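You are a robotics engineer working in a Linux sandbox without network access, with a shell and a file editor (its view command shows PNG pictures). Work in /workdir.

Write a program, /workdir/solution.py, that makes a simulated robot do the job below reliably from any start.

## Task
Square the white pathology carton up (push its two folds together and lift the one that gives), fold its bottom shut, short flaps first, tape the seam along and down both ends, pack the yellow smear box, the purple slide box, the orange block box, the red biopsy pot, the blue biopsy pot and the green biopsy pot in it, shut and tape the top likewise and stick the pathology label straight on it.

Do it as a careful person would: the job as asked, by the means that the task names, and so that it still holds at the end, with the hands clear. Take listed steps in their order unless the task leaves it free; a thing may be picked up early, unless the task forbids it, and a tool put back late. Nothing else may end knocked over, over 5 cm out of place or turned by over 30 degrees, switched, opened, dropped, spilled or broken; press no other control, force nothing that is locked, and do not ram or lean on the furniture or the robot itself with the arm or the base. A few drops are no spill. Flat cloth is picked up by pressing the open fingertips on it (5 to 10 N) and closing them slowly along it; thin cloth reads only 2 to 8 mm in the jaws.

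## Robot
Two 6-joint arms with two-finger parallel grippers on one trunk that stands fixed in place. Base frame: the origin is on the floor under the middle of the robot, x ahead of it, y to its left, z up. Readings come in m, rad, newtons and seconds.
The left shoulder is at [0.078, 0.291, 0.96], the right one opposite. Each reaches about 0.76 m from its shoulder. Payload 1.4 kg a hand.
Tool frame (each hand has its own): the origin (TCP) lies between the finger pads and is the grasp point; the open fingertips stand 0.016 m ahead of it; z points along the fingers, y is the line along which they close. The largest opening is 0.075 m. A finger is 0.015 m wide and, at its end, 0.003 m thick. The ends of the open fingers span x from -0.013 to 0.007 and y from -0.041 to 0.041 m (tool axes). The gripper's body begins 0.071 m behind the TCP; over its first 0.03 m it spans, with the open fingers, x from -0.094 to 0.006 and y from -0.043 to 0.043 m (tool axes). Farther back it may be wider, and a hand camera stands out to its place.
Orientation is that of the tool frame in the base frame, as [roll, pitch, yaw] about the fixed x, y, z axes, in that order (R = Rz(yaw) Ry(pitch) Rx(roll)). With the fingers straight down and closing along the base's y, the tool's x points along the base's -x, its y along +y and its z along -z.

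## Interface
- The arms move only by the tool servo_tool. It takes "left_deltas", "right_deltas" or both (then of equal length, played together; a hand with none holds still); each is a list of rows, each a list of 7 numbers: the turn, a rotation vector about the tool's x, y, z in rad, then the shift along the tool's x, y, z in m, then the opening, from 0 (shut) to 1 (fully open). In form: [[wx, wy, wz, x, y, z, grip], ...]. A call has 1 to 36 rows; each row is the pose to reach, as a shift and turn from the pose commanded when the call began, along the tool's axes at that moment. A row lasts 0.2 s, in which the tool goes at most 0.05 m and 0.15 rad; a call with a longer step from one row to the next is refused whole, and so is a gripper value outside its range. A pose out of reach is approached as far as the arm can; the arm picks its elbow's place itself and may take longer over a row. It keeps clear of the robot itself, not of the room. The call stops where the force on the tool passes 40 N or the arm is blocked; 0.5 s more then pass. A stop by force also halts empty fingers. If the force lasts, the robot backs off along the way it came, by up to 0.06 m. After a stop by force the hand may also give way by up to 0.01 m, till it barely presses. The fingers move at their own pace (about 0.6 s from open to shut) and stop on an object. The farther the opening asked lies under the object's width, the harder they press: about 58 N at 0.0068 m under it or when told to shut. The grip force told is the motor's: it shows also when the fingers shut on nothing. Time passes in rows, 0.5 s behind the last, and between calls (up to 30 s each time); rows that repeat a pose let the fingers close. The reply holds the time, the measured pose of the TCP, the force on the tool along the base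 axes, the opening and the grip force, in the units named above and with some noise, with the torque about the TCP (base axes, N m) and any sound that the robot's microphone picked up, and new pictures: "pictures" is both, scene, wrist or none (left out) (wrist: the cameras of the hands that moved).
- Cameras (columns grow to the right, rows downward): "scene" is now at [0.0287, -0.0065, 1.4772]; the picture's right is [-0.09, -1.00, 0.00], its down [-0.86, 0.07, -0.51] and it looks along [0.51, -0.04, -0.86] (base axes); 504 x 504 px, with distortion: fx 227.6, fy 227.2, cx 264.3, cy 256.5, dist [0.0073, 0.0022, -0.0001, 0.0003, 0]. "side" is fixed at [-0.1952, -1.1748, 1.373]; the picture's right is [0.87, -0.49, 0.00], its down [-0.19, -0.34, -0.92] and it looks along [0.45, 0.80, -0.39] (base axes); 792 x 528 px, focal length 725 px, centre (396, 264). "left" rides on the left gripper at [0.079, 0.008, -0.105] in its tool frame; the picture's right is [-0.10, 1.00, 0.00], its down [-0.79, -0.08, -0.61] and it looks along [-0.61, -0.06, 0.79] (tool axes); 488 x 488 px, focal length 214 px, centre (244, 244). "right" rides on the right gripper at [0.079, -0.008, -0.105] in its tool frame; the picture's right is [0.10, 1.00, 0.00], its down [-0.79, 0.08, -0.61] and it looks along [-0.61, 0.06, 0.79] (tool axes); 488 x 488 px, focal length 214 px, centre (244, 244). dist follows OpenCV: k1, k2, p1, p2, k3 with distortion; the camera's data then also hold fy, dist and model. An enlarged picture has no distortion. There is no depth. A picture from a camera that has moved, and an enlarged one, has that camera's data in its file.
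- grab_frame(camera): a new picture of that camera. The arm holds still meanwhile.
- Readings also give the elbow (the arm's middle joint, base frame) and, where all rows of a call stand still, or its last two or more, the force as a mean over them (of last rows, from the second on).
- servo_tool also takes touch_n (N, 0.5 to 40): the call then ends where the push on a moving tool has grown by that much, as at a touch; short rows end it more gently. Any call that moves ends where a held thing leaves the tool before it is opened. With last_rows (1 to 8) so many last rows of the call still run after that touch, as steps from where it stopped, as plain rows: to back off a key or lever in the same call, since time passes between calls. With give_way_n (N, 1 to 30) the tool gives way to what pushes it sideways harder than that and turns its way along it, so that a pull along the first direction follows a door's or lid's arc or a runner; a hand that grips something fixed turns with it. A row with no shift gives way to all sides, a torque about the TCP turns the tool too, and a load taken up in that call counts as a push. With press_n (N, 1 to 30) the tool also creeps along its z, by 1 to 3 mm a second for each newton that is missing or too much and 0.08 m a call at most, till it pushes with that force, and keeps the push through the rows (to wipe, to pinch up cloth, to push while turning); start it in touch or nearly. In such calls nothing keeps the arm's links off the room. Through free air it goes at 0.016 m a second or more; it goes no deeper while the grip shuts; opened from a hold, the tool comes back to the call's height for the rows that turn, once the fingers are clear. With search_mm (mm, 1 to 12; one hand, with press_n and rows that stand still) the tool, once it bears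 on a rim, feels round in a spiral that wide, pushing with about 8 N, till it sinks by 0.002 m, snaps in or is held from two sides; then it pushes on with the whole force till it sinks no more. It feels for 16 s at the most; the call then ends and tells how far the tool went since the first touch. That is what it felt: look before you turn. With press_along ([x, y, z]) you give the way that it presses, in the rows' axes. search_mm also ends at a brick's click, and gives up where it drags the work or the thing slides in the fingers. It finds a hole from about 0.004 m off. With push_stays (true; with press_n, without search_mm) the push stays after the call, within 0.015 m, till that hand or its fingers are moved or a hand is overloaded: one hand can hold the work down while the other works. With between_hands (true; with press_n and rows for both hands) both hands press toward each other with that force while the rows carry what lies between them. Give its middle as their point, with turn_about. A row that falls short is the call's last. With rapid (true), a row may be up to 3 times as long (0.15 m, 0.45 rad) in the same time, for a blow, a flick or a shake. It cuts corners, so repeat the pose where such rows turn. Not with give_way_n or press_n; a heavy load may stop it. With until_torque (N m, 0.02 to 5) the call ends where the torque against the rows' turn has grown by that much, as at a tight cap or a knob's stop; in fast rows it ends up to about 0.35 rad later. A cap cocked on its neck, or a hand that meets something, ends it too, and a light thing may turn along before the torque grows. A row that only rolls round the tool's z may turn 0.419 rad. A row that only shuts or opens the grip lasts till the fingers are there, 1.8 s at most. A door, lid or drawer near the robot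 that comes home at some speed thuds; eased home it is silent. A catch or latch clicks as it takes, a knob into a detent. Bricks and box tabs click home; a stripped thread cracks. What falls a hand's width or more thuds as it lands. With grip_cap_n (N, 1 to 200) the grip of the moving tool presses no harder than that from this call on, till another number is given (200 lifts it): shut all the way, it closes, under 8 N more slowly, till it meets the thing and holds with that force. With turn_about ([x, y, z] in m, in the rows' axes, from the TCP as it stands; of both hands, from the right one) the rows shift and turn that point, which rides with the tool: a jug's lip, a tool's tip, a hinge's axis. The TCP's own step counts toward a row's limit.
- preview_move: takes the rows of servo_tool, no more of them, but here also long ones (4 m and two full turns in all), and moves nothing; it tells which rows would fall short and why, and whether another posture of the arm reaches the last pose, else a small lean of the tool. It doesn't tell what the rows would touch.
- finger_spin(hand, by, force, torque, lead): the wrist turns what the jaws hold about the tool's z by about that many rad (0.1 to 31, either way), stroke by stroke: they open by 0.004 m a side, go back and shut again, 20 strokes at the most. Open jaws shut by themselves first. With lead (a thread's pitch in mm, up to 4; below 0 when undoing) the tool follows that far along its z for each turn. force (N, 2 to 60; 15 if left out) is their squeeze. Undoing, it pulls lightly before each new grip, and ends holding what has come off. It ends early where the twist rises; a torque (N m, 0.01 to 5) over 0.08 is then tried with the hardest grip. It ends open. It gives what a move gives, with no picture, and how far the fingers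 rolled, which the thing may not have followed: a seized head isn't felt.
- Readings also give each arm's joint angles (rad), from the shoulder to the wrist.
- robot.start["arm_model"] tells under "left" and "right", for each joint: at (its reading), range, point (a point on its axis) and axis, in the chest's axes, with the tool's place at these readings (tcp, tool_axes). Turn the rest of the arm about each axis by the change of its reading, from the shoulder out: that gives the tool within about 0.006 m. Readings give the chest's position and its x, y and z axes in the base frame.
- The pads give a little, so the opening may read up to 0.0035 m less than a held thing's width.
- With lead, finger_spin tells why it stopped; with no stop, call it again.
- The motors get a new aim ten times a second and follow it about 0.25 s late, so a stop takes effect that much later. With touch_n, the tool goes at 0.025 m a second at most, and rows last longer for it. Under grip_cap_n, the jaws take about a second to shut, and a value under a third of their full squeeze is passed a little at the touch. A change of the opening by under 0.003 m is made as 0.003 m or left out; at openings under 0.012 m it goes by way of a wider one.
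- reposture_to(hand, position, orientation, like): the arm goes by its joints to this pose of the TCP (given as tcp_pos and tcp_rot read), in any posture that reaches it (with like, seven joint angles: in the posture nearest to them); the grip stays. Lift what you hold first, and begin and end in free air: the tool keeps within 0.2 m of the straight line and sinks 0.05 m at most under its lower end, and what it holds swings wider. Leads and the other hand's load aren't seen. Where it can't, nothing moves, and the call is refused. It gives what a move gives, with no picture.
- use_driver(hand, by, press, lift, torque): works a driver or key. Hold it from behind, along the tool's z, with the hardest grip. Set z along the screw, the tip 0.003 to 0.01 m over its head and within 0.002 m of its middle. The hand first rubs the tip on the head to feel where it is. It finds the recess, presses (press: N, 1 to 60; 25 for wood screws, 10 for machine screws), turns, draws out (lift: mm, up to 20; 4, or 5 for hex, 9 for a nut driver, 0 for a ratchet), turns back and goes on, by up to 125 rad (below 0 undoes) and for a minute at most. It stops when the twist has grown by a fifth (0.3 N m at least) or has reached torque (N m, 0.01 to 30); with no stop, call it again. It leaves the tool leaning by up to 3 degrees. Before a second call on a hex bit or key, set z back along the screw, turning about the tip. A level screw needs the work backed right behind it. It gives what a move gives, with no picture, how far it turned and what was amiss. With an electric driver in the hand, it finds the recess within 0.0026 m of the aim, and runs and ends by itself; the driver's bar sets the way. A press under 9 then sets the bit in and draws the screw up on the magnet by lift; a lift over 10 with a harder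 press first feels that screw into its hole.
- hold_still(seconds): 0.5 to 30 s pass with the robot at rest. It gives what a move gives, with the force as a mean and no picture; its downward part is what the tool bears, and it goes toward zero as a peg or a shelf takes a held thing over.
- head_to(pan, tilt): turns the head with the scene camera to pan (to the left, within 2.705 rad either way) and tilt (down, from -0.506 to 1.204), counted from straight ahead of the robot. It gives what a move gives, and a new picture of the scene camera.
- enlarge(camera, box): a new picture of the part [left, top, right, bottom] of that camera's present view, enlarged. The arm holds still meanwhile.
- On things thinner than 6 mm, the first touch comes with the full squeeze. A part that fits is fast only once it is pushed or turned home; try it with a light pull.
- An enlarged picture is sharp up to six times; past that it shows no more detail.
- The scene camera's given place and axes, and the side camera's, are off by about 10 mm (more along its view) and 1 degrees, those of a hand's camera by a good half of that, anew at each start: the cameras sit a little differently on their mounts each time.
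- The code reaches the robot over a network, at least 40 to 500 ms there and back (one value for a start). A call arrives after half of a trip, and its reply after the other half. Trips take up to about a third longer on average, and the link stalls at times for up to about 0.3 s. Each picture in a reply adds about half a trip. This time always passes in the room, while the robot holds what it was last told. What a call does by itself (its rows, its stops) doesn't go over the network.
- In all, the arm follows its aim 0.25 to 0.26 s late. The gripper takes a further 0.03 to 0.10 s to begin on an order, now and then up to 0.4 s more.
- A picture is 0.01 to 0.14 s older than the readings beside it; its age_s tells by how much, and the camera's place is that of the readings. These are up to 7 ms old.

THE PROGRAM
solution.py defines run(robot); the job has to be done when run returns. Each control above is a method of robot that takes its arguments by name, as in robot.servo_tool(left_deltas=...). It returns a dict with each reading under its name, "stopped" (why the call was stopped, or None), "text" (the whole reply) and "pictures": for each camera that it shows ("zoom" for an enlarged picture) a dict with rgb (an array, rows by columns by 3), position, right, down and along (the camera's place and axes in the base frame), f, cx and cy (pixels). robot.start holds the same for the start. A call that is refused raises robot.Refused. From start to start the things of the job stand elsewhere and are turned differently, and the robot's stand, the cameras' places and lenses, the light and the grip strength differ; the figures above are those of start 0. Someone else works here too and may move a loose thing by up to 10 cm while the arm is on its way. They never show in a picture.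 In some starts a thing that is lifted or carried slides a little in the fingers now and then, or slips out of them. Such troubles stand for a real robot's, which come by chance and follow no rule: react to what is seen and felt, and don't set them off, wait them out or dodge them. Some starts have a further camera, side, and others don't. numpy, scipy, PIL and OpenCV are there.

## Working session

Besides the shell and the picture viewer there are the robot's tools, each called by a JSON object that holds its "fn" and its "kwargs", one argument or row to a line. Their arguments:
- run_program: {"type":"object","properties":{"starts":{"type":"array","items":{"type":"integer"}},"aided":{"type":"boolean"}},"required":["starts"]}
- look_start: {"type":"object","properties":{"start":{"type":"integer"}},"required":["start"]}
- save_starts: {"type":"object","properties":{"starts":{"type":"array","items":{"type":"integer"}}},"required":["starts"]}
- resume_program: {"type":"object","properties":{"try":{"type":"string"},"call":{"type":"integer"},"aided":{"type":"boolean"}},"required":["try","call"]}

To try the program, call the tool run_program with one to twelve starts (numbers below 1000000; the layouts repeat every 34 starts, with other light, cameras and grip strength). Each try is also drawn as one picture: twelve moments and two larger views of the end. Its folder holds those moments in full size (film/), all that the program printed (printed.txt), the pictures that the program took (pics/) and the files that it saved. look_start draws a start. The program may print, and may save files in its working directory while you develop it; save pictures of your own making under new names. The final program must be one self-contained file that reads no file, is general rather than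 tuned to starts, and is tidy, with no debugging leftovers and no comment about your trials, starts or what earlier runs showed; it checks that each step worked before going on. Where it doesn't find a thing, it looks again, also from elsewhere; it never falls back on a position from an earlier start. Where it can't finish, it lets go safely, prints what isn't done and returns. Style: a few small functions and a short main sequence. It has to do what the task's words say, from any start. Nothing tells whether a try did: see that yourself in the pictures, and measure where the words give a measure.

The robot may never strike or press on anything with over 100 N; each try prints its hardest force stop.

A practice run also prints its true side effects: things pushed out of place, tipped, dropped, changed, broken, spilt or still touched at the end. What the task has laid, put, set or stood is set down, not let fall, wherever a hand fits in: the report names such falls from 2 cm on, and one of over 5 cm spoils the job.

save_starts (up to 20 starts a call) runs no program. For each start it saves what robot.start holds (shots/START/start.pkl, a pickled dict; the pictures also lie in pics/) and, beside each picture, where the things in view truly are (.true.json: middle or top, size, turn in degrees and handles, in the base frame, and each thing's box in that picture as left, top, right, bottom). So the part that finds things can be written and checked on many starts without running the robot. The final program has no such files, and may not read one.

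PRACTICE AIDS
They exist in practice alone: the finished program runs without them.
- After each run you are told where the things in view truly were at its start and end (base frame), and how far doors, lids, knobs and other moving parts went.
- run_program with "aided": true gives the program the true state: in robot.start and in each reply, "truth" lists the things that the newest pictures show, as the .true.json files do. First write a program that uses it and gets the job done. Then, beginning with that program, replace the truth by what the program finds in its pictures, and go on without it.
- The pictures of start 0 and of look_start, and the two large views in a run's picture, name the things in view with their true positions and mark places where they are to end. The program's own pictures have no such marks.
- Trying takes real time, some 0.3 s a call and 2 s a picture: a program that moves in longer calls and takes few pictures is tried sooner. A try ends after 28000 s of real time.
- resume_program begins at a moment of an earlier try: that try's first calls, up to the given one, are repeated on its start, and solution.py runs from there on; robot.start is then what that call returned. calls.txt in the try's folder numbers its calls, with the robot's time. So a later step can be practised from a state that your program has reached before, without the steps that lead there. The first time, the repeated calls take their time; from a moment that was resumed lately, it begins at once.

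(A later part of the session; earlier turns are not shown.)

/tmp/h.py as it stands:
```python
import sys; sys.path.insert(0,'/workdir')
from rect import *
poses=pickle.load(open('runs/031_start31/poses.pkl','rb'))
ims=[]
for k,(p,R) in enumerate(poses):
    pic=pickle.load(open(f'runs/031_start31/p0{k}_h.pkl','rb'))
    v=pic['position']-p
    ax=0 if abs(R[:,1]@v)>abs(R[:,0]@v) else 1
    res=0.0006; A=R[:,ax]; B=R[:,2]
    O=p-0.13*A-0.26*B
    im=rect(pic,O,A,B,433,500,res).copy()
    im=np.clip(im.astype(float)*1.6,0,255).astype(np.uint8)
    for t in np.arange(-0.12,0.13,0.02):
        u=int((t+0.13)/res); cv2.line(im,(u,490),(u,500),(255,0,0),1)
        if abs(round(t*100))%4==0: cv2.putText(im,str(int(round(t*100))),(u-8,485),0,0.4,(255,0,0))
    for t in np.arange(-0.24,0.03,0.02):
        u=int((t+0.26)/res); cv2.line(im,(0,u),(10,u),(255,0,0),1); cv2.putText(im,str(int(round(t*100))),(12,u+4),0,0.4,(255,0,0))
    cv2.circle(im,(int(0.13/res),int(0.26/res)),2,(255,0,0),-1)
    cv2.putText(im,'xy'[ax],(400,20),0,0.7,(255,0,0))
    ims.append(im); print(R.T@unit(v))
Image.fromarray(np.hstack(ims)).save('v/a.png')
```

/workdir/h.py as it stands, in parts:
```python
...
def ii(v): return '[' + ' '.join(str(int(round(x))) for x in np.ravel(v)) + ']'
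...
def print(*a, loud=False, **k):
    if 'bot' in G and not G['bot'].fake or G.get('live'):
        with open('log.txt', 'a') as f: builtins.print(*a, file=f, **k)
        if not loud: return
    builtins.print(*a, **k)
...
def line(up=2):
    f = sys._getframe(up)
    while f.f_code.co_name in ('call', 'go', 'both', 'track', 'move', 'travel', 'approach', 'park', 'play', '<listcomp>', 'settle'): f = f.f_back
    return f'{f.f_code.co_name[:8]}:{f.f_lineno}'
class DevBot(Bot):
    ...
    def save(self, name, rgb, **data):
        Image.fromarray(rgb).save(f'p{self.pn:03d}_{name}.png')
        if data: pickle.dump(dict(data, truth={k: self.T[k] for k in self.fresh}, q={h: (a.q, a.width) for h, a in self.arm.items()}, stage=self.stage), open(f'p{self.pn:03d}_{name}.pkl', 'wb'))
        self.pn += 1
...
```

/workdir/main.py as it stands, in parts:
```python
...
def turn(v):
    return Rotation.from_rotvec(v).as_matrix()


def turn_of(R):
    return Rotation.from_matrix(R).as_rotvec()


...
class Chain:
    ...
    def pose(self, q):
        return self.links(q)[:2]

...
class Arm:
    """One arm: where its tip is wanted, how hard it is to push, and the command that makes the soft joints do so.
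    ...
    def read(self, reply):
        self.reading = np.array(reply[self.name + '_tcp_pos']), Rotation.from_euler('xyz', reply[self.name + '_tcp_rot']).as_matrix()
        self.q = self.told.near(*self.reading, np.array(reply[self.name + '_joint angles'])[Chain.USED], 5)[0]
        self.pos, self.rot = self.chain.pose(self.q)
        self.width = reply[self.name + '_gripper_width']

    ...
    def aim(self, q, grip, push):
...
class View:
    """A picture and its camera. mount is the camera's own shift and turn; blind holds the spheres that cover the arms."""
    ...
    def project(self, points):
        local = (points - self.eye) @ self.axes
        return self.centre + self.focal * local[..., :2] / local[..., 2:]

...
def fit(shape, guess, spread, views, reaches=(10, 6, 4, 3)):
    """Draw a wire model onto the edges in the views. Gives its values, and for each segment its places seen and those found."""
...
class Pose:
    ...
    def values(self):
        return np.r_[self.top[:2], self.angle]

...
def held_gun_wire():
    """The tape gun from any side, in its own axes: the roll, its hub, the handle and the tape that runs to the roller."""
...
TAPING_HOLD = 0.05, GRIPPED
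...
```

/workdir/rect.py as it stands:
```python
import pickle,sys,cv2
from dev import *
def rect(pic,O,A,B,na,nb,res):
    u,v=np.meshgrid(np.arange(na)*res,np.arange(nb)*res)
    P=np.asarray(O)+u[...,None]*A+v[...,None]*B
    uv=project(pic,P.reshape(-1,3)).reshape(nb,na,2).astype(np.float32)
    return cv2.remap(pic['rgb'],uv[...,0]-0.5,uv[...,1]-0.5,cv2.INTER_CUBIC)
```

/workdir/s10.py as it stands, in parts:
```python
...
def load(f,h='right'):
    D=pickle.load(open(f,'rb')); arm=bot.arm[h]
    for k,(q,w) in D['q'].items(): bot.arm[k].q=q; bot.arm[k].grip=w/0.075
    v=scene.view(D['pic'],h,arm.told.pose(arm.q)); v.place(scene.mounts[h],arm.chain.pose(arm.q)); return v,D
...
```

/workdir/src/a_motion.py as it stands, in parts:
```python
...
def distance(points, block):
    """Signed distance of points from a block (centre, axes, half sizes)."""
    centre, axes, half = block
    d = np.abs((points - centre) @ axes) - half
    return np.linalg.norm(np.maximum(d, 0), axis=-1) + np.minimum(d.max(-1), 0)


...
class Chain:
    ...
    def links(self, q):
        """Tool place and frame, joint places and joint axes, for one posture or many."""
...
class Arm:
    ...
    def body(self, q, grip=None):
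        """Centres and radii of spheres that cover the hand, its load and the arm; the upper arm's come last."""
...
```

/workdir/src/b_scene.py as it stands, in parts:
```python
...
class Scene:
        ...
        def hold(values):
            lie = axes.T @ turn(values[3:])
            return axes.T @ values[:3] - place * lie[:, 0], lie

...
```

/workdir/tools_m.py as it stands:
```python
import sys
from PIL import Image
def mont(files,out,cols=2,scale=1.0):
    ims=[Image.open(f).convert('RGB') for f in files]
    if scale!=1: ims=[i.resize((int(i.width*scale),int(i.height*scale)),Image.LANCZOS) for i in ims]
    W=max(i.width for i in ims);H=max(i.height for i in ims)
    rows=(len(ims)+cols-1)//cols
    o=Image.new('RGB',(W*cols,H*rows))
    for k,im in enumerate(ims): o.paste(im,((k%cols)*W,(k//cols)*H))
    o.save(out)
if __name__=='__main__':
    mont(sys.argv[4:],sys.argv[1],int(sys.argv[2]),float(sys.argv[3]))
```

```bash
cd /workdir/runs; ls 106_start0 | head -70 | tr '\n' ' '; python ../tools_m.py /workdir/v/a.png 3 0.6 106_start0/p*touchR*.png; grep -E "touch_fo|gives" 106_start0/trace.txt | head -16 | cut -c1-250
```

```text
calls.txt ck_survey.pkl film film.png log.txt p000_fit_flat.pkl p000_fit_flat.png p001_fit_tape.pkl p001_fit_tape.png p002_fit_label.pkl p002_fit_label.png p003_fit_yellow.pkl p003_fit_yellow.png p004_fit_purple.pkl p004_fit_purple.png p005_fit_orange.pkl p005_fit_orange.png p006_fit_red.pkl p006_fit_red.png p007_fit_blue.pkl p007_fit_blue.png p008_fit_green.pkl p008_fit_green.png p009_hand.png p010_fit_flat.pkl p010_fit_flat.png p011_hand.png p012_fit_flat.pkl p012_fit_flat.png p013_fit_flat.pkl p013_fit_flat.png p014_fit_flat.pkl p014_fit_flat.png p015_fit_flat.pkl p015_fit_flat.png p016_fit_flat.pkl p016_fit_flat.png p017_fit_flat.pkl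 p017_fit_flat.png p018_fit_flat.pkl p018_fit_flat.png p019_fit_flat.pkl p019_fit_flat.png p020_fit_flat.pkl p020_fit_flat.png p021_fit_flat.pkl p021_fit_flat.png p022_fit_flat.pkl p022_fit_flat.png p023_fit_flat.pkl p023_fit_flat.png p024_touchR.pkl p024_touchR.png p025_fit_flat.pkl p025_fit_flat.png p026_fit_flat.pkl p026_fit_flat.png p027_fit_flat.pkl p027_fit_flat.png p028_fit_flat.pkl p028_fit_flat.png p029_fit_flat.pkl p029_fit_flat.png p030_touchR.pkl p030_touchR.png p031_fit_flat.pkl p031_fit_flat.png p032_fit_flat.pkl p032_fit_flat.png p033_fit_flat.pkl 149 square touch_fo:1115 l[453 29 786]e[0 3 -3]F[0 0 0]w0 q[53 60 186 10 151 59][0 0 0 0 2 1] 
150 square touch_fo:1115 l[470 132 791]e[-1 4 -2]F[0 0 0]w0 q[14 58 201 -1 104 42][0 -1 2 -2 2 1] 
151 square touch_fo:1115 r[480 -270 791]e[1 -3 1]F[0 0 0]w75 q[3 57 180 41 130 11][-1 0 0 0 0 0] 
154 square touch_fo:1115 l[467 130 791]e[-1 1 -2]F[0 0 0]w0 q[15 58 202 -3 103 43][0 0 1 -1 1 1] 
155 square touch_fo:1115 r[479 -270 791]e[1 -4 1]F[0 0 0]w75 q[3 57 180 42 130 9][-1 0 0 0 0 -1] 
156 square touch_fo:1115 l[467 130 793]e[-1 1 0]F[0 0 0]w0 q[14 58 201 -2 102 41][0 0 1 -1 0 0] r[478 -267 790]e[0 0 0]F[0 0 0]w75 q[4 57 180 41 129 10][0 0 0 0 0 0] 
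157 square touch_fo:1115 l[468 128 794]e[1 0 1]F[0 0 0]w0 q[15 58 200 0 102 42][0 0 -1 1 0 0] 
158 square touch_fo:1116 l[469 127 771]e[2 -1 8]F[0 0 0]w0 q[15 65 201 -9 102 42][0 -2 0 2 0 0] r[475 -266 758]e[-4 0 -2]F[0 0 0]w75 q[4 64 183 32 129 10][0 0 0 1 0 0] 
159 square touch_fo:1117 l[471 129 765]e[3 1 2]F[0 0 0]w0 q[14 66 202 -12 102 41][0 -1 0 -1 0 -1] r[480 -266 759]e[2 0 -1]F[0 0 0]w75 q[4 64 183 31 129 10][0 0 0 -1 0 0] 
160 square touch_fo:1117 l[465 128 762]e[-3 -1 -1]F[0 0 0]w0 q[15 67 202 -10 102 43][0 0 0 1 0 1] r[479 -266 759]e[0 0 -1]F[0 0 0]w75 q[4 64 183 31 129 9][0 0 0 0 0 0] 
161 square touch_fo:1118 l[470 126 748]e[2 -3 5]F[0 0 -3]w0 q[15 72 200 -15 102 43][0 -1 -1 2 -1 2] r[478 -266 742]e[0 0 2]F[0 0 -3]w75 q[4 68 185 26 129 9][0 0 0 1 0 -1] 
162 square touch_fo:1121 r[476 -266 744]e[-3 0 -6]F[0 0 0]w75 q[4 68 184 28 129 10][0 2 0 0 0 0] 
163 square touch_fo:1124 r[478 -266 748]e[0 0 -1]F[0 0 0]w75 q[4 66 184 28 130 11][0 0 0 0 0 1] 
164 square touch_fo:1124 r[477 -265 749]e[-2 1 -1]F[0 0 0]w75 q[4 66 184 28 129 10][0 0 0 0 0 0] 
165 square touch_fo:1121 r[477 -261 749]e[-1 0 -1]F[0 0 0]w75 q[5 66 184 28 130 11][0 0 0 0 0 0] 
166 square touch_fo:1121 r[477 -256 749]e[-1 0 0]F[0 0 0]w75 q[7 66 184 27 131 12][0 0 0 0 0 0] 
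```

View /workdir/v/a.png

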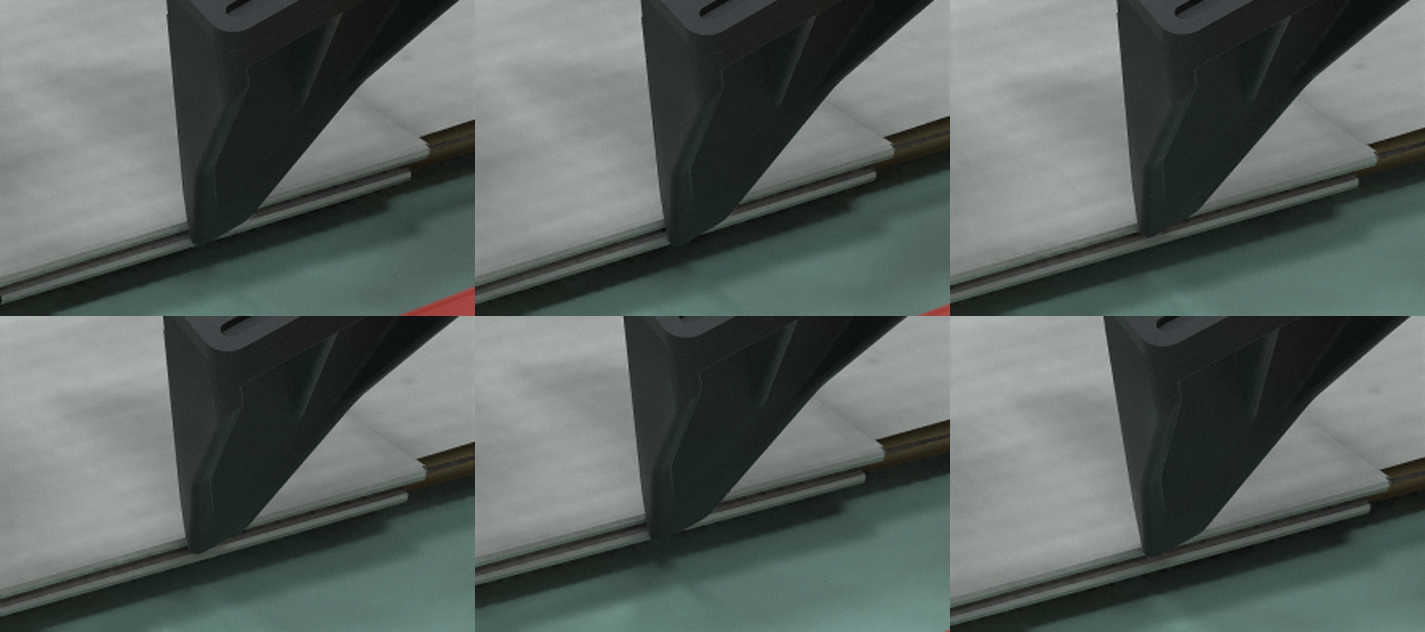

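```bash
cd /workdir/runs; sed -n 1,60p 106_start0/log.txt | cut -c1-150 | grep -v "fit . " | head -30; grep -E "touch_fo:112[5-9]|gives" 106_start0/trace.txt | head -9 | cut -c1-250
```

```text
[l 0.72 [3 -7 -1] [-3 12 -18 26 6 11 8 -1 -1]]    fit 10 flat car 0.98/127 [525 -67 7] 
[r 0.89 [3 5 -9] [4 -6 8 -7 12 9 1 0 4]]    fit 12 flat car 0.98/127 [525 -67 7] 

== survey 86
   fit 13 flat car 0.98/127 [525 -67 7] 
   fit 14 flat car 0.95/92 [526 -67 7] 
   fit 15 flat car 0.91/77 [482 -68 1] 
   fit 16 flat car 0.95/100 [482 -68 1] 
   fit 17 flat car 0.89/82 [477 -68 2] 
   fit 18 flat car 0.96/99 [477 -68 2] 
   fit 19 flat car 0.93/82 [474 -69 1] 
   fit 20 flat car 0.95/100 [474 -68 1] 
   fit 21 flat car 0.94/81 [474 -69 1] 
   fit 22 flat car 0.94/85 [474 -69 1] 
   fit 23 flat car 0.98/123 [473 -69 2] 
   touch 0.363 -0.0 0.001
   24 touchR l[3 0 1]   squeeze 8 0.068 0.013
   fit 25 flat car 0.98/118 [472 -55 1] 
   fit 26 flat car 0.95/99 [473 -56 1] 
   fit 27 flat car 0.93/88 [469 -63 2] 
   fit 28 flat car 0.96/89 [469 -63 2] 
   fit 29 flat car 0.98/123 [468 -63 2] 
   touch 0.362 0.001 0.0
   30 touchR l[1 -2 0]   squeeze 8 0.061 0.015
   fit 31 flat car 0.98/114 [467 -34 2] 
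   fit 32 flat car 0.96/100 [467 -34 1] 
   fit 33 flat car 0.93/91 [469 -63 0] 
   fit 34 flat car 0.95/91 [469 -62 0] 
   fit 35 flat car 0.98/123 [467 -62 1] 
   touch 0.349 0.001 -0.001
168 square touch_fo:1125 l[471 122 747]e[3 6 -1]F[0 0 -3]w0 q[17 72 200 -14 106 46][-1 0 -2 3 2 1] 
169 square touch_fo:1126 l[471 116 749]e[3 0 1]F[0 -4 -2]w0 q[18 72 199 -14 105 46][0 0 -2 2 2 1] r[477 -246 749]e[-1 4 0]F[0 4 0]w75 q[9 66 185 27 131 14][1 0 0 0 0 1] 
171 square gives:1148 l[457 88 757]e[-10 -28 9]F[0 -8 -2]w0 q[23 72 199 -14 99 48][5 0 -2 2 -5 3] r[471 -206 763]e[-5 40 1]F[0 8 0]w75 q[14 63 184 29 122 18][5 0 0 -1 -9 4] 
216 square touch_fo:1125 l[467 127 750]e[4 5 0]F[0 0 -3]w0 q[16 70 203 -16 105 44][-1 0 -1 2 2 0] 
217 square touch_fo:1126 l[463 121 750]e[1 -2 0]F[0 -4 -2]w0 q[17 70 203 -15 104 45][1 0 -1 2 1 1] r[476 -241 748]e[2 4 1]F[0 4 0]w75 q[10 66 186 25 132 16][1 0 0 -1 0 1] 
219 square gives:1148 l[452 98 757]e[-10 -24 8]F[0 -8 -2]w0 q[21 70 203 -16 98 47][4 0 -1 2 -5 3] r[473 -202 764]e[-4 39 3]F[0 8 0]w75 q[14 63 184 28 121 20][4 0 0 -2 -10 4] 
259 square touch_fo:1125 l[470 128 751]e[5 5 -1]F[0 0 -3]w0 q[15 71 200 -13 103 42][-1 1 -1 0 1 0] 
260 square touch_fo:1126 l[464 117 751]e[-1 -6 -1]F[0 -4 -2]w0 q[17 71 200 -12 102 42][1 1 -1 1 0 1] r[467 -232 751]e[-2 13 1]F[0 4 0]w75 q[12 63 189 24 130 18][2 0 0 0 -2 1] 
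300 square touch_fo:1125 l[463 126 751]e[-1 3 -2]F[0 0 -3]w0 q[15 70 201 -11 102 42][0 1 -1 2 0 1] 
```

View /workdir/runs/106_start0/film.png

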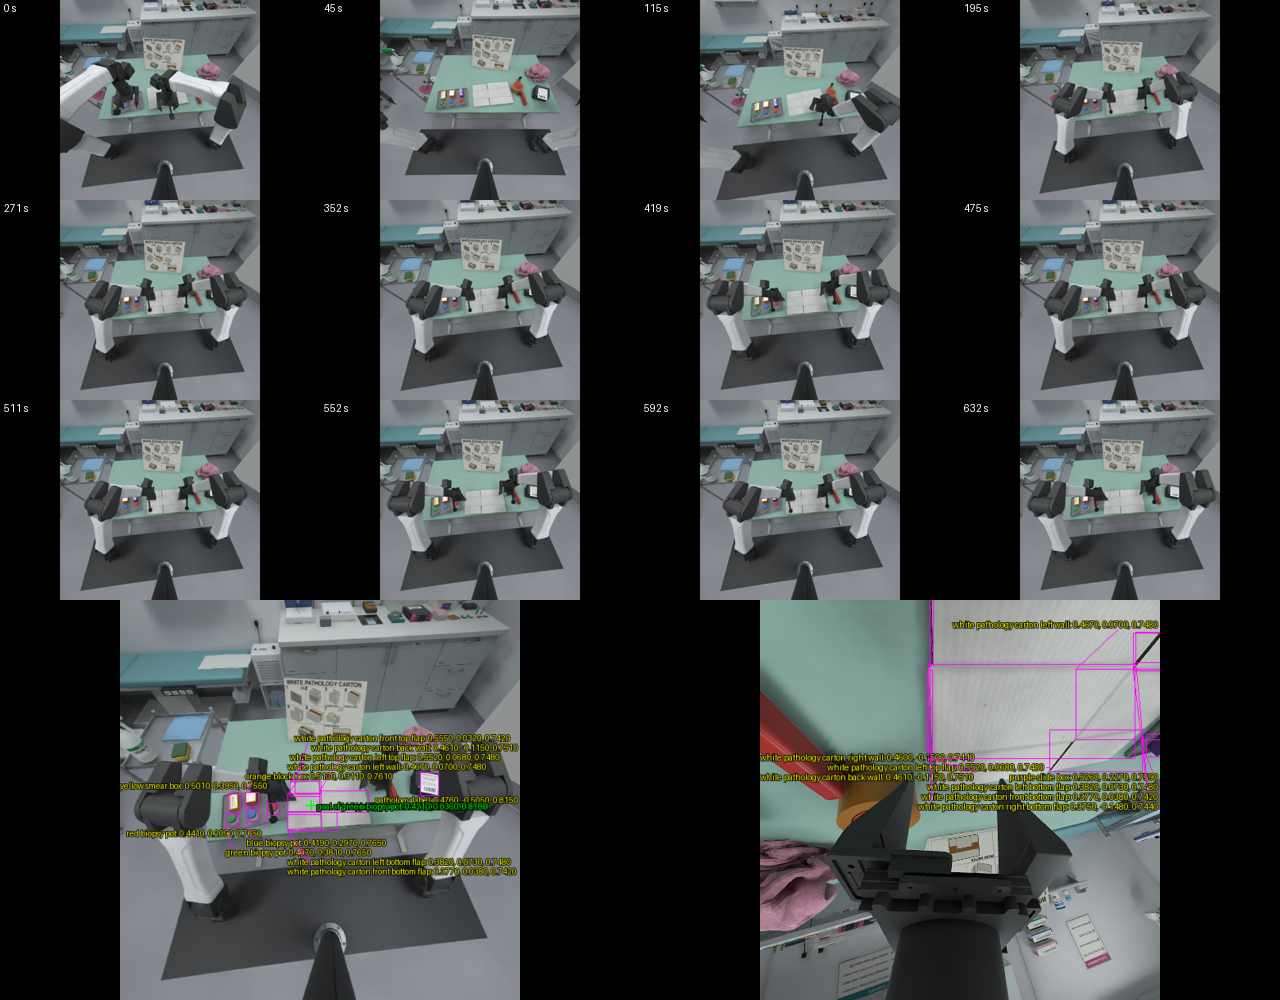

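```bash
cd /workdir; cat > t23.py <<'E'
import re,pickle,sys,numpy as np
sys.path.insert(0,'/workdir')
import main as m
for s in (26,5,12,19,23,28,33):
    st=pickle.load(open(f'shots/{s}/start.pkl','rb')); arms={h[0]:m.Arm(h,st) for h in m.HANDS}
    log=open(f'runs/106_start{s}/log.txt').read(); bl={int(x) for x in re.findall(r'NOTE (\d+) square',log)}
    out=[]
    for l in open(f'runs/106_start{s}/trace.txt'):
        if ' gives' not in l: continue
        n=int(l.split()[0]); row=[]
        for h,at,e,F,q,dq in re.findall(r'([lr])\[([^\]]*)\]e\[([^\]]*)\]F\[([^\]]*)\]w\d+ q\[([^\]]*)\]\[([^\]]*)\]',l):
            F=np.array(F.split(),float); q=np.array(q.split(),float)/100; dq=np.array(dq.split(),float)/100; a=arms[h]
            a.tip=np.array([0.002,-0.003 if h=='l' else -0.0375,0.016]); a.wanted=q-dq; p,R,_=a.aim(q-dq,0,F); p0,R0=a.told.pose(q)
            row.append(f"{h}{abs(F[1]):.0f}N gap{np.linalg.norm(p-p0)*1000:.0f} rot{np.linalg.norm(m.turn_of(R@R0.T)):.2f} j{np.abs(a.asked-q).max():.2f}")
        if n in bl or n+1 in bl or abs(F[1])>23: out.append(f"{n}{'*' if n in bl else ''} "+' '.join(row))
    print(s,*out[:4],sep='\n   ')
E
python t23.py; for s in 5 12 19 23 28 33; do echo "-- $s"; grep -B1 -E "squeezed" runs/106_start$s/log.txt | grep -E "squeez" | sed -E 's/ +/ /g; s/(bbf|lbf|ltf|rbf|rtf|btf|ftf|fbf)=-?[0-9]+ //g' | cut -c1-90 | paste - - | head -4; done
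```

```text
26
   137 l15N gap79 rot0.31 j0.18 r15N gap146 rot0.50 j0.33
   138* l18N gap104 rot0.41 j0.24 r18N gap182 rot0.64 j0.44
   139* l22N gap121 rot0.52 j0.29 r22N gap213 rot0.75 j0.53
   190 l19N gap94 rot0.40 j0.22 r19N gap181 rot0.63 j0.42
5
   191 l24N gap98 rot0.43 j0.35 r24N gap150 rot0.55 j0.36
12
   134 l24N gap103 rot0.42 j0.34 r24N gap148 rot0.55 j0.35
   187 l24N gap99 rot0.41 j0.33 r24N gap145 rot0.55 j0.36
   188 l28N gap117 rot0.49 j0.39 r28N gap171 rot0.65 j0.42
   227 l24N gap107 rot0.43 j0.33 r24N gap148 rot0.56 j0.34
19
   294 l26N gap90 rot0.44 j0.38 r26N gap155 rot0.53 j0.47
   370 l22N gap75 rot0.36 j0.30 r22N gap128 rot0.46 j0.41
   371* l26N gap96 rot0.46 j0.39 r26N gap166 rot0.58 j0.51
   411 l22N gap74 rot0.34 j0.27 r22N gap138 rot0.49 j0.43
23
   139 l24N gap108 rot0.40 j0.32 r24N gap124 rot0.46 j0.42
   176 l24N gap108 rot0.39 j0.31 r24N gap125 rot0.46 j0.41
   177 l28N gap127 rot0.45 j0.36 r28N gap144 rot0.54 j0.49
   302 l24N gap105 rot0.39 j0.31 r24N gap125 rot0.45 j0.42
28
   156 l24N gap90 rot0.39 j0.34 r24N gap113 rot0.47 j0.39
   158 l4N gap20 rot0.08 j0.05 r4N gap38 rot0.13 j0.08
   159* l3N gap23 rot0.08 j0.05 r3N gap58 rot0.21 j0.15
33
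   178 l24N gap101 rot0.40 j0.33 r24N gap138 rot0.51 j0.38
   179 l28N gap113 rot0.47 j0.38 r28N gap161 rot0.59 j0.45
-- 5
 squeeze 24 0.015 0.014	 26 squeezed bw=174 lw=6 rw=6 l[1 -2 2] r[-11 4 -11]
-- 12
 squeeze 24 0.014 0.013	 19 squeezed bw=174 lw=6 [0.44, 0.103, 0.742] -100.0 0 l[5 -2 3] r[-11 7 -12]
 squeeze 28 0.017 0.019	 26 squeezed bw=172 lw=8 [0.435, 0.098, 0.742] -99.0 0 l[-2 -6 3] r[-4 8 -6]
 squeeze 28 0.021 0.031	 31 squeezed bw=161 lw=19 rw=19 [0.434, 0.114, 0.742] -99.0 0 l[-1 -3 3] r[7 13 6]
-- 19
 squeeze 28 0.019 0.014	 42 squeezed bw=169 lw=11 [0.426, 0.143, 0.748] -78.0 3 l[33 10 16] r[-33 2 -11]
 squeeze 28 -0.0 0.026	 56 squeezed bw=174 lw=6 [0.419, 0.141, 0.747] -73.0 3
 squeeze 28 -0.001 0.022	 61 squeezed bw=178 lw=2 [0.423, 0.142, 0.749] -71.0 4
-- 23
 squeeze 24 0.016 0.021	 19 squeezed bw=169 lw=10 [0.503, 0.004, 0.742] -92.0 0 l[7 -5 6] r[-14 9 -4]
 squeeze 28 0.02 0.031	 24 squeezed bw=166 lw=14 [0.508, 0.008, 0.742] -92.0 0 l[2 -8 4] r[-3 10 6]
 squeeze 28 0.018 0.019	 42 squeezed bw=171 lw=9 [0.498, 0.015, 0.743] -94.0 0 l[9 -6 5] r[-15 7 -6]
-- 28
 squeeze 24 0.016 0.018	 21 squeezed bw=172 lw=8 rw=8 l[2 -2 4] r[-14 7 -7]
-- 33
 squeeze 28 0.018 0.017	 25 squeezed bw=172 lw=8 [0.469, 0.123, 0.742] -95.0 0 l[0 -3 3] r[-8 8 -8]
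```

```bash
cd /workdir/runs; sed -n '/== shorts/,$p' 106_start5/log.txt | cut -c1-200 | head -24; awk '$1>=300 && $1<=325' 106_start5/trace.txt | cut -c1-170
```

```text
== shorts 297
   fit 45 tape gun 0.97/148 [407 -208 7] 
   fit 46 close 0.93/118 [403 -214 7 -5] 
   NOTE 314 gunturn ['stopped in row 2 (right hand): the force on the tool passed its limit at 40 N (the readings are from after the stop); the commanded pose is now the measured one']
   NOTE 315 gunturn ['stopped in row 6 (right hand): the force on the tool passed its limit at 52 N (the readings are from after the stop); the commanded pose is now the measured one']
   NOTE 316 gunturn ['stopped in row 4 (right hand): the force on the tool passed its limit at 63 N (the readings are from after the stop); the commanded pose is now the measured one']

== gunturn 316

== shift 332
   51 84  bbf=71 bw=91 fbf=-8 lbf=88 ltf=0 lw=89 rbf=89 [0.453, -0.101, 0.866] -40.0 83 l[3 -10 24] r[-2 -6 6]
   52 rest.  bbf=41 bw=91 fbf=-1 lbf=85 ltf=0 lw=89 rbf=87 [0.447, -0.096, 0.866] -39.0 90 l[1 0 4] r[-2 -6 6]
   55 84  bbf=40 bw=92 fbf=79 lbf=89 ltf=0 lw=88 rbf=89 [0.458, -0.098, 0.866] -39.0 90 l[2 0 7] r[-4 -3 -5]
   56 rest.  bbf=40 bw=92 fbf=45 lbf=88 ltf=0 lw=88 rbf=88 [0.456, -0.095, 0.866] -38.0 90 l[4 1 3] r[-4 -3 -5]

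== longs 377
   59 held  bbf=89 bw=92 fbf=90 lbf=90 ltf=0 lw=88 rbf=90 [0.456, -0.095, 0.866] -38.0 90 l[-1 4 -5] r[-5 -2 -4]
   fit 61 tape gun 0.94/156 [332 -250 -98] 
   fit 62 close 0.96/139 [327 -255 -97 -3] 
   fit 63 held 0.44/94 [1 0 2 -3 177 2] 
FAIL tape tape:1554 sight_gu:114 sight_gu:967 the tape gun is not in the hand call 409
300 gunturn take_gun:1447 r[430 -205 812]e[-8 -1 -7]F[0 0 0]w67 q[26 73 150 89 158 19][0 1 2 0 0 1] 
302 gunturn take_gun:1447 r[426 -214 804]e[-7 -4 -10]F[0 0 0]w67 q[24 73 154 86 158 17][-1 2 1 0 0 0] 
303 gunturn take_gun:1447 r[430 -210 810]e[-2 -1 -4]F[0 0 0]w67 q[25 71 153 86 158 16][0 1 0 0 0 -1] 
304 gunturn take_gun:1447 r[434 -209 814]e[1 1 0]F[0 0 0]w67 q[25 71 152 86 158 18][0 0 -1 0 0 1] 
305 gunturn take_gun:1447 r[431 -211 815]e[-2 -1 1]F[0 0 0]w67 q[25 70 154 86 158 16][0 -1 1 0 0 -1] 
306 gunturn take_gun:1450 r[437 -211 775]e[4 -1 12]F[0 0 0]w67 q[25 77 158 72 158 16][0 -3 0 1 0 -1] 
307 gunturn take_gun:1451 r[430 -209 762]e[-2 1 -2]F[0 0 0]w67 q[25 80 159 71 158 18][0 0 1 -1 0 1] 
308 gunturn take_gun:1451 r[435 -210 766]e[3 0 2]F[0 0 0]w67 q[25 80 157 72 158 16][0 0 -1 0 0 -1] 
309 gunturn take_gun:1452 r[435 -211 766]e[2 -1 2]F[0 0 0]w22 q[25 80 156 72 158 16][0 0 -1 1 0 -1] 
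310 gunturn take_gun:1455 r[430 -212 788]e[-3 -2 -11]F[0 0 0]w22 q[25 76 154 82 158 16][0 3 -1 0 0 -1] 
311 gunturn lay_gun:1468 r[433 -207 799]e[0 3 0]F[0 0 0]w22 q[26 73 154 82 158 18][1 0 -1 0 0 2] 
312 gunturn lay_gun:1468 r[331 -297 888]e[-3 3 84]F[0 0 0]w22 q[-13 3 217 89 158 162][1 -20 -16 36 0 0] 
313 gunturn lay_gun:1468 r[344 -299 833]e[9 1 29]F[0 0 0]w22 q[-13 13 230 60 158 165][1 -9 -3 7 0 3] 
314 gunturn lay_gun:1469 r[344 -298 834]e[9 2 30]F[0 0 0]w22 q[-13 13 230 60 158 165][1 -10 -3 7 0 3] 
315 gunturn lay_gun:1470 r[344 -299 833]e[9 1 61]F[0 0 0]w22 q[-13 11 233 56 157 165][1 -18 -10 25 0 1] 
316 gunturn lay_gun:1472 r[344 -298 833]e[9 2 4]F[0 0 0]w22 q[-13 9 236 53 157 165][0 -7 7 -11 -1 4] 
317 shift shift_bo:1301 r[252 -570 995]e[2 0 -5]F[0 0 0]w60 q[-92 14 160 110 160 8][1 1 0 -1 2 1] 
320 shift pinch:1281 l[527 263 1004]e[-7 105 -5]F[0 0 0]w38 q[-5 55 101 121 104 -79][-19 -10 14 -3 12 18] 
321 shift pinch:1281 l[533 157 1012]e[-2 0 3]F[0 0 0]w38 q[13 64 88 124 91 -98][0 -1 1 0 0 -1] 
324 shift pinch:1281 l[531 157 1009]e[-4 -1 -1]F[0 0 0]w38 q[13 64 89 124 91 -98][0 -1 1 1 -1 -1] 
325 shift pinch:1281 l[537 160 1014]e[3 3 5]F[0 0 0]w38 q[13 65 86 124 92 -96][-1 0 -1 0 0 1] 
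```

```bash
cd /workdir; python tools_m.py v/a.png 3 0.75 runs/106_start5/p045*.png runs/106_start5/p061*.png runs/106_start5/p063*.png; python - <<'E'
import pickle,sys
sys.path.insert(0,'/workdir')
import h,main as m, numpy as np
bot,scene=pickle.load(open('runs/106_start5/ck_gunturn.pkl','rb'))
print(scene.rest.values, scene.hold[0], scene.hold[1], scene.box.values)
a=bot.arm['right']; q=np.array([-13,13,230,60,158,165])/100
p,R,pts,ax=a.chain.links(q); print(pts, p, R)
c,r=a.body(q); d=m.distance(c,bot.things['platform'])-r; print(d.min(), c[d.argmin()], d.argmin(), len(d))
E
```

```text
[  0.338  -0.271 -98.   ] 0.03 [[-1.  0.  0.]
 [-0.  1.  0.]
 [ 0.  0. -1.]] [ 0.489  0.051 18.199]
[[ 0.06  -0.3    0.919]
 [ 0.08  -0.303  0.96 ]
 [ 0.12  -0.309  1.221]
 [ 0.323 -0.341  1.075]
 [ 0.367 -0.348  1.003]
 [ 0.33  -0.342  0.965]] [ 0.345 -0.3    0.835] [[ 0.164  0.985  0.059]
 [ 0.986 -0.164 -0.007]
 [ 0.002  0.06  -0.998]]
0.066 [ 0.08  -0.303  0.96 ] 97 98
```

View /workdir/v/a.png

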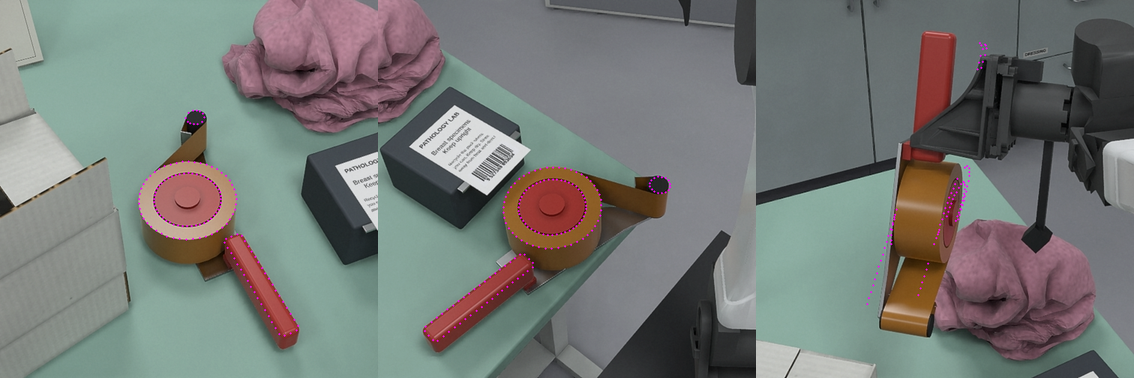

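```bash
cd /workdir; cat > t24.py <<'E'
import pickle,sys,glob,cv2
sys.path.insert(0,'/workdir')
import h,main as m, numpy as np
from main import *
from PIL import Image
f=sys.argv[1]; D=pickle.load(open(f,'rb')); run=f.rsplit('/',1)[0]
bot,scene=pickle.load(open(run+'/ck_longs.pkl','rb')); arm=bot.arm['right']
v=View(dict(D['pic'],rgb=D['pic']['rgb']*D['gains']['scene']),D['mount']['scene'],D['blind'])
pos,rot=arm.chain.pose(D['q']['right'][0]); place,axes=TAPING_HOLD
def wire(values):
    lie=axes.T@turn(values[3:]); middle=axes.T@values[:3]-place*lie[:,0]
    return [pos+(middle+part@lie.T)@rot.T for part in held_gun_wire()]
ims=[]
for val in (np.zeros(6),D['values']):
    img=np.ascontiguousarray(v.rgb.clip(0,255).astype(np.uint8))
    for a,b in v.project(wire(val)[0]): cv2.line(img,tuple(a.astype(int)),tuple(b.astype(int)),(255,0,255),1)
    ims.append(img)
Image.fromarray(np.hstack(ims)).save('v/a.png'); print(D['truth'].get('red tape gun'), pos, rot)
for d in (-0.07,0,0.07,0.14,0.21):
    r=fit(wire,(0,0,0,0,d,0),[0.005,0.002,0.003,0.015,0.06,0.02],[v],(14,9,6,4,3)); print(d,r[0],r[1].sum(),r[2].sum())
E
python t24.py runs/106_start5/p063_fit_held.pkl
```

```text
{'name': 'red tape gun', 'centre': [0.664, -0.277, 1.025], 'size': [0.307, 0.125, 0.058], 'yaw': 141.0, 'tilt': 91, 'foot_top_z': [0.859, 1.191], 'handles': [[0.683, -0.292, 1.117]]} [ 0.661 -0.292  1.069] [[-0.316 -0.714  0.625]
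 [ 0.259  0.569  0.78 ]
 [-0.913  0.408  0.005]]
-0.07 [-0.004 -0.    -0.003  0.009 -0.083 -0.002] 93 35.0
0 [ 0.    0.    0.   -0.   -0.03 -0.  ] 75 29.0
0.07 [ 0.005 -0.    -0.001  0.003  0.07  -0.004] 66 24.0
0.14 [ 0.001 -0.    -0.005 -0.013  0.056  0.005] 64 35.0
0.21 [ 0.001  0.     0.002 -0.003  0.177  0.002] 94 41.0
```

View /workdir/v/a.png

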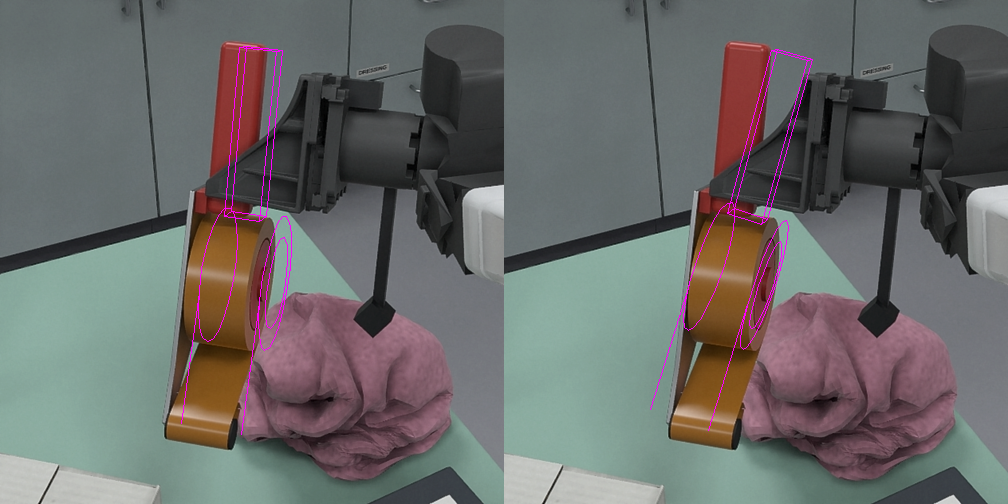

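```bash
cd /workdir; cat > t24.py <<'E'
import pickle,sys,glob,cv2,os
sys.path.insert(0,'/workdir')
import h,main as m, numpy as np
from main import *
for f in sorted(glob.glob('runs/10[3-9]*/p*_fit_held.pkl')):
    D=pickle.load(open(f,'rb')); run=f.rsplit('/',1)[0]
    if not D['stage'].startswith('tape') or not os.path.exists(run+'/ck_survey.pkl') or 'red tape gun' not in D['truth']: continue
    bot,scene=pickle.load(open(run+'/ck_survey.pkl','rb')); arm=bot.arm['right']
    blind=np.vstack([np.column_stack(a.body(D['q'][k][0],D['q'][k][1]/0.075))+[0,0,0,0.01] for k,a in bot.arm.items()])
    v=View(dict(D['pic'],rgb=D['pic']['rgb']*D['gains']['scene']),D['mount']['scene'],blind)
    pos,rot=arm.chain.pose(D['q']['right'][0]); place,axes=TAPING_HOLD
    def hold(values):
        lie=axes.T@turn(values[3:]); return axes.T@values[:3]-place*lie[:,0],lie
    def wire(values):
        middle,lie=hold(values); return [pos+(middle+part@lie.T)@rot.T for part in held_gun_wire()]
    g=D['truth']['red tape gun']; H,C=np.array(g['handles'][0]),np.array(g['centre'])
    def err(val):
        mid,lie=hold(val); R=rot@lie; H0=pos+rot@mid; dH,dC=H-H0,C-H0-R@[0.0937,0.016,0]; return h.ii(dH@R*1000)+h.ii((dH+(dC-dH)*2.5)@R*1000)
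    fits=[fit(wire,(0,0,z,0,d,0),[0.005,0.004,0.006,0.02,0.06,0.025],[v],(12,8,6,4,3)) for z in (-0.012,0,0.012) for d in (0,0.08,0.16)]
    r=max(fits,key=lambda r:r[2].sum()); print(f[5:],h.ii(r[0]*1000),f'{r[2].sum()/r[1].sum():.2f}/{r[1].sum()}',err(r[0]),'old',err(D['values']),'none',err(np.zeros(6)))
E
python t24.py; grep -h -E "true-model" runs/106*/log.txt | cut -c1-100
```

```text
106_start12/p067_fit_held.pkl [-2 -2 9 -1 2 -4] 0.87/165 [-1 0 1][-2 6 -3] old [-2 -2 1][-4 3 -2] none [-3 -1 10][-4 4 5]
106_start5/p063_fit_held.pkl [-1 -2 -13 -21 -10 -19] 0.78/182 [0 -3 0][0 0 0] old [2 -4 -24][-1 -6 19] none [-1 -4 -13][0 -5 -12]
   true-model H, C, roller [0 1 2] [0 -1 2] [1 -5 1]
```

```bash
cd /workdir/runs; sed -n '/== shorts/,$p' 106_start12/log.txt | cut -c1-230 | head -30; grep -E " tape " 106_start12/trace.txt | tail -14 | cut -c1-150
```

```text
== shorts 326
   fit 49 tape gun 0.98/148 [371 -260 -5] 
   fit 50 close 0.96/102 [368 -262 -5 -3] 

== gunturn 341

== shift 356
   55 84  bbf=81 bw=88 fbf=-2 lbf=89 ltf=0 lw=92 rbf=89 [0.466, -0.088, 0.866] -38.0 90 l[-2 4 2] r[-3 -4 13]
   56 rest.  bbf=47 bw=89 fbf=-2 lbf=88 ltf=0 lw=91 rbf=86 [0.46, -0.088, 0.866] -39.0 90 l[-1 -2 3] r[-2 -4 13]
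   59 84  bbf=46 bw=93 fbf=80 lbf=89 ltf=0 lw=87 rbf=89 [0.471, -0.087, 0.866] -39.0 90 l[8 0 5] r[-2 1 -5]
   60 rest.  bbf=46 bw=93 fbf=44 lbf=89 ltf=0 lw=87 rbf=89 [0.465, -0.089, 0.866] -39.0 90 l[5 -2 5] r[-2 1 -5]

== longs 403
   63 held  bbf=90 bw=93 fbf=90 lbf=90 ltf=0 lw=87 rbf=90 [0.464, -0.09, 0.866] -39.0 90 l[-5 1 -9] r[-2 1 -4]
   fit 65 tape gun 0.99/152 [249 -132 -61] 
   fit 66 close 0.95/144 [249 -137 -61 -6] 
   fit 67 held 0.85/89 [0 1 9 -1 11 2] 
   true-model H, C, roller [0 1 2] [0 -1 2] [1 -5 1]
[-4 4 -31][1 5 14]rip[0 6 4][-2 6 -3][-1 6 6]rip[6 -20 -8][-7 -25 -58]ripFAIL tape tape:1565 roll_alo:1535 the roller lost the carton call 450
433 tape tape:1553 r[581 -218 910]e[-3 -2 3]F[0 0 0]w22 q[-24 81 115 -36 46 45][-1 -2 1 2 0 0] 
438 tape tape:1557 r[633 -129 872]e[-2 0 2]F[0 0 0]w22 q[-5 105 84 -29 64 44][0 -2 3 0 1 -1] 
439 tape tape:1558 r[634 -131 873]e[-1 -2 3]F[0 0 0]w22 q[-5 107 81 -28 63 45][0 0 -1 2 0 0] 
440 tape tape:1558 r[637 -127 874]e[1 2 4]F[0 0 0]w22 q[-5 107 81 -30 64 46][0 0 0 -1 0 1] 
441 tape tape:1558 r[637 -130 869]e[2 -1 -1]F[0 0 0]w22 q[-5 108 82 -30 64 45][0 0 0 -1 0 0] 
442 tape tape:1559 r[613 -116 837]e[-1 -4 -30]F[0 0 0]w22 q[-3 101 105 -42 67 44][-1 6 0 -1 0 -1] 
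443 tape roll_alo:1531 r[607 -110 836]e[-8 2 -31]F[-5 4 0]w22 q[-2 101 106 -42 66 45][0 5 1 -1 0 0] 
444 tape roll_alo:1531 r[608 -106 891]e[-1 1 14]F[-5 4 0]w22 q[-1 88 110 -40 68 45][0 -4 2 0 1 0] rip
445 tape roll_alo:1531 r[608 -106 891]e[0 0 4]F[-5 4 0]w22 q[-1 88 110 -40 68 45][0 -2 3 -2 0 0] 
446 tape roll_alo:1531 r[607 -108 894]e[-1 -1 -3]F[-5 4 0]w22 q[-1 88 108 -36 68 44][0 -1 3 -1 0 -1] 
447 tape roll_alo:1531 r[607 -106 913]e[-1 0 6]F[-5 4 0]w22 q[-1 88 100 -29 67 45][0 0 -2 2 0 0] rip
448 tape tape:1562 r[610 -100 925]e[20 -8 -7]F[0 0 0]w22 q[0 81 109 -34 74 46][-2 3 -1 -5 4 1] 
449 tape roll_alo:1531 r[610 -101 923]e[19 -8 -9]F[0 0 -3]w22 q[0 82 109 -33 74 45][-2 3 0 -4 4 0] 
450 tape roll_alo:1531 r[604 -113 873]e[15 -21 -50]F[0 0 -8]w22 q[1 81 119 -33 74 30][0 3 6 -1 3 -15] rip
```

```bash
cd /workdir/runs; sed -n '/== square/,$p' 106_start23/log.txt | cut -c1-200 | head -20; echo; sed -n '/== stand/,$p' 106_start33/log.txt | cut -c1-200 | head -20; tail -8 106_start33/printed.txt | cut -c1-200; cd ..; python tools_m.py v/a.png 4 0.7 $(ls runs/106_start23/p*fit_carton2.png | tail -1) $(ls runs/106_start23/p*fit_tape.png | head -1) $(ls runs/106_start23/p*fit_tape.png | tail -1)  $(ls runs/106_start33/p*fit_tape.png | tail -1)
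```

```text
== square 321
   49 carried  bbf=-5 btf=-0 bw=90 fbf=0 lbf=0 lw=90 rbf=0 [0.403, -0.005, 0.864] -83.0 53 r[3 1 7]

== stand 340
   fit 50 carton2 0.40/418 [488 -2 12 -24 -1 1 4 0] 
   54 ploughed  bbf=-3 bw=88 fbf=-1 lbf=2 ltf=4 lw=92 rbf=103 [0.468, 0.032, 0.866] -93.0 90 l[3 -6 -2] r[-9 4 4]
   fit 55 carton2 0.68/359 [546 21 -3 -5 -5 -2 -3 40] bbf=-3 fbf=-1 lbf=2 ltf=2 lw=91 rbf=55 rw=91
   57 ploughed  bbf=-3 bw=91 fbf=-1 lbf=62 lw=89 rbf=54 rw=89 [0.471, 0.021, 0.866] -93.0 90 l[5 12 16] r[-3 -4 -4]
   60 overfolded  bbf=-3 bw=91 lbf=148 ltf=1 lw=89 rbf=143 rw=89 [0.47, 0.02, 0.866] -93.0 90 l[-4 17 -9] r[0 -16 7]

== shorts 407
   fit 61 tape gun 0.85/142 [502 -406 7] 
   fit 62 close 0.98/105 [512 -398 5 -5] 

== gunturn 426
FAIL shift shift_bo:1302 pinch:1281 approach:1073 the left hand cannot reach [0.625 0.098 1.01 ] call 430

== stand 216
   fit 33 carton2 0.47/450 [400 1 18 0 38 0 -3 0] 
   36 ploughed  bbf=-5 fbf=0 lbf=0 ltf=-0 lw=90 rbf=78 rw=90 [0.413, 0.011, 0.866] -71.0 90 l[0 2 -3] r[0 -15 0]
   39 ploughed  bbf=-5 bw=92 fbf=0 lbf=90 lw=88 rbf=39 rw=88 [0.412, 0.014, 0.866] -70.0 90 l[-2 3 -2] r[-3 -1 -2]
   42 overfolded  bbf=-5 bw=92 lbf=147 ltf=-0 lw=88 rbf=134 rw=88 [0.412, 0.014, 0.866] -70.0 90 l[-1 17 -6] r[7 -12 2]

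== shorts 280
   fit 43 tape gun 0.97/147 [414 -275 -3] 
                     ~~~~~~~~~~^^^^^^^^^^^^^^^^^^
  File "/workdir/main.py", line 507, in marks
    index = np.repeat(np.arange(len(segments)), counts)
    return _wrapfunc(a, 'repeat', repeats, axis=axis)
    return bound(*args, **kwds)
ValueError: repeats may not contain negative values.
```

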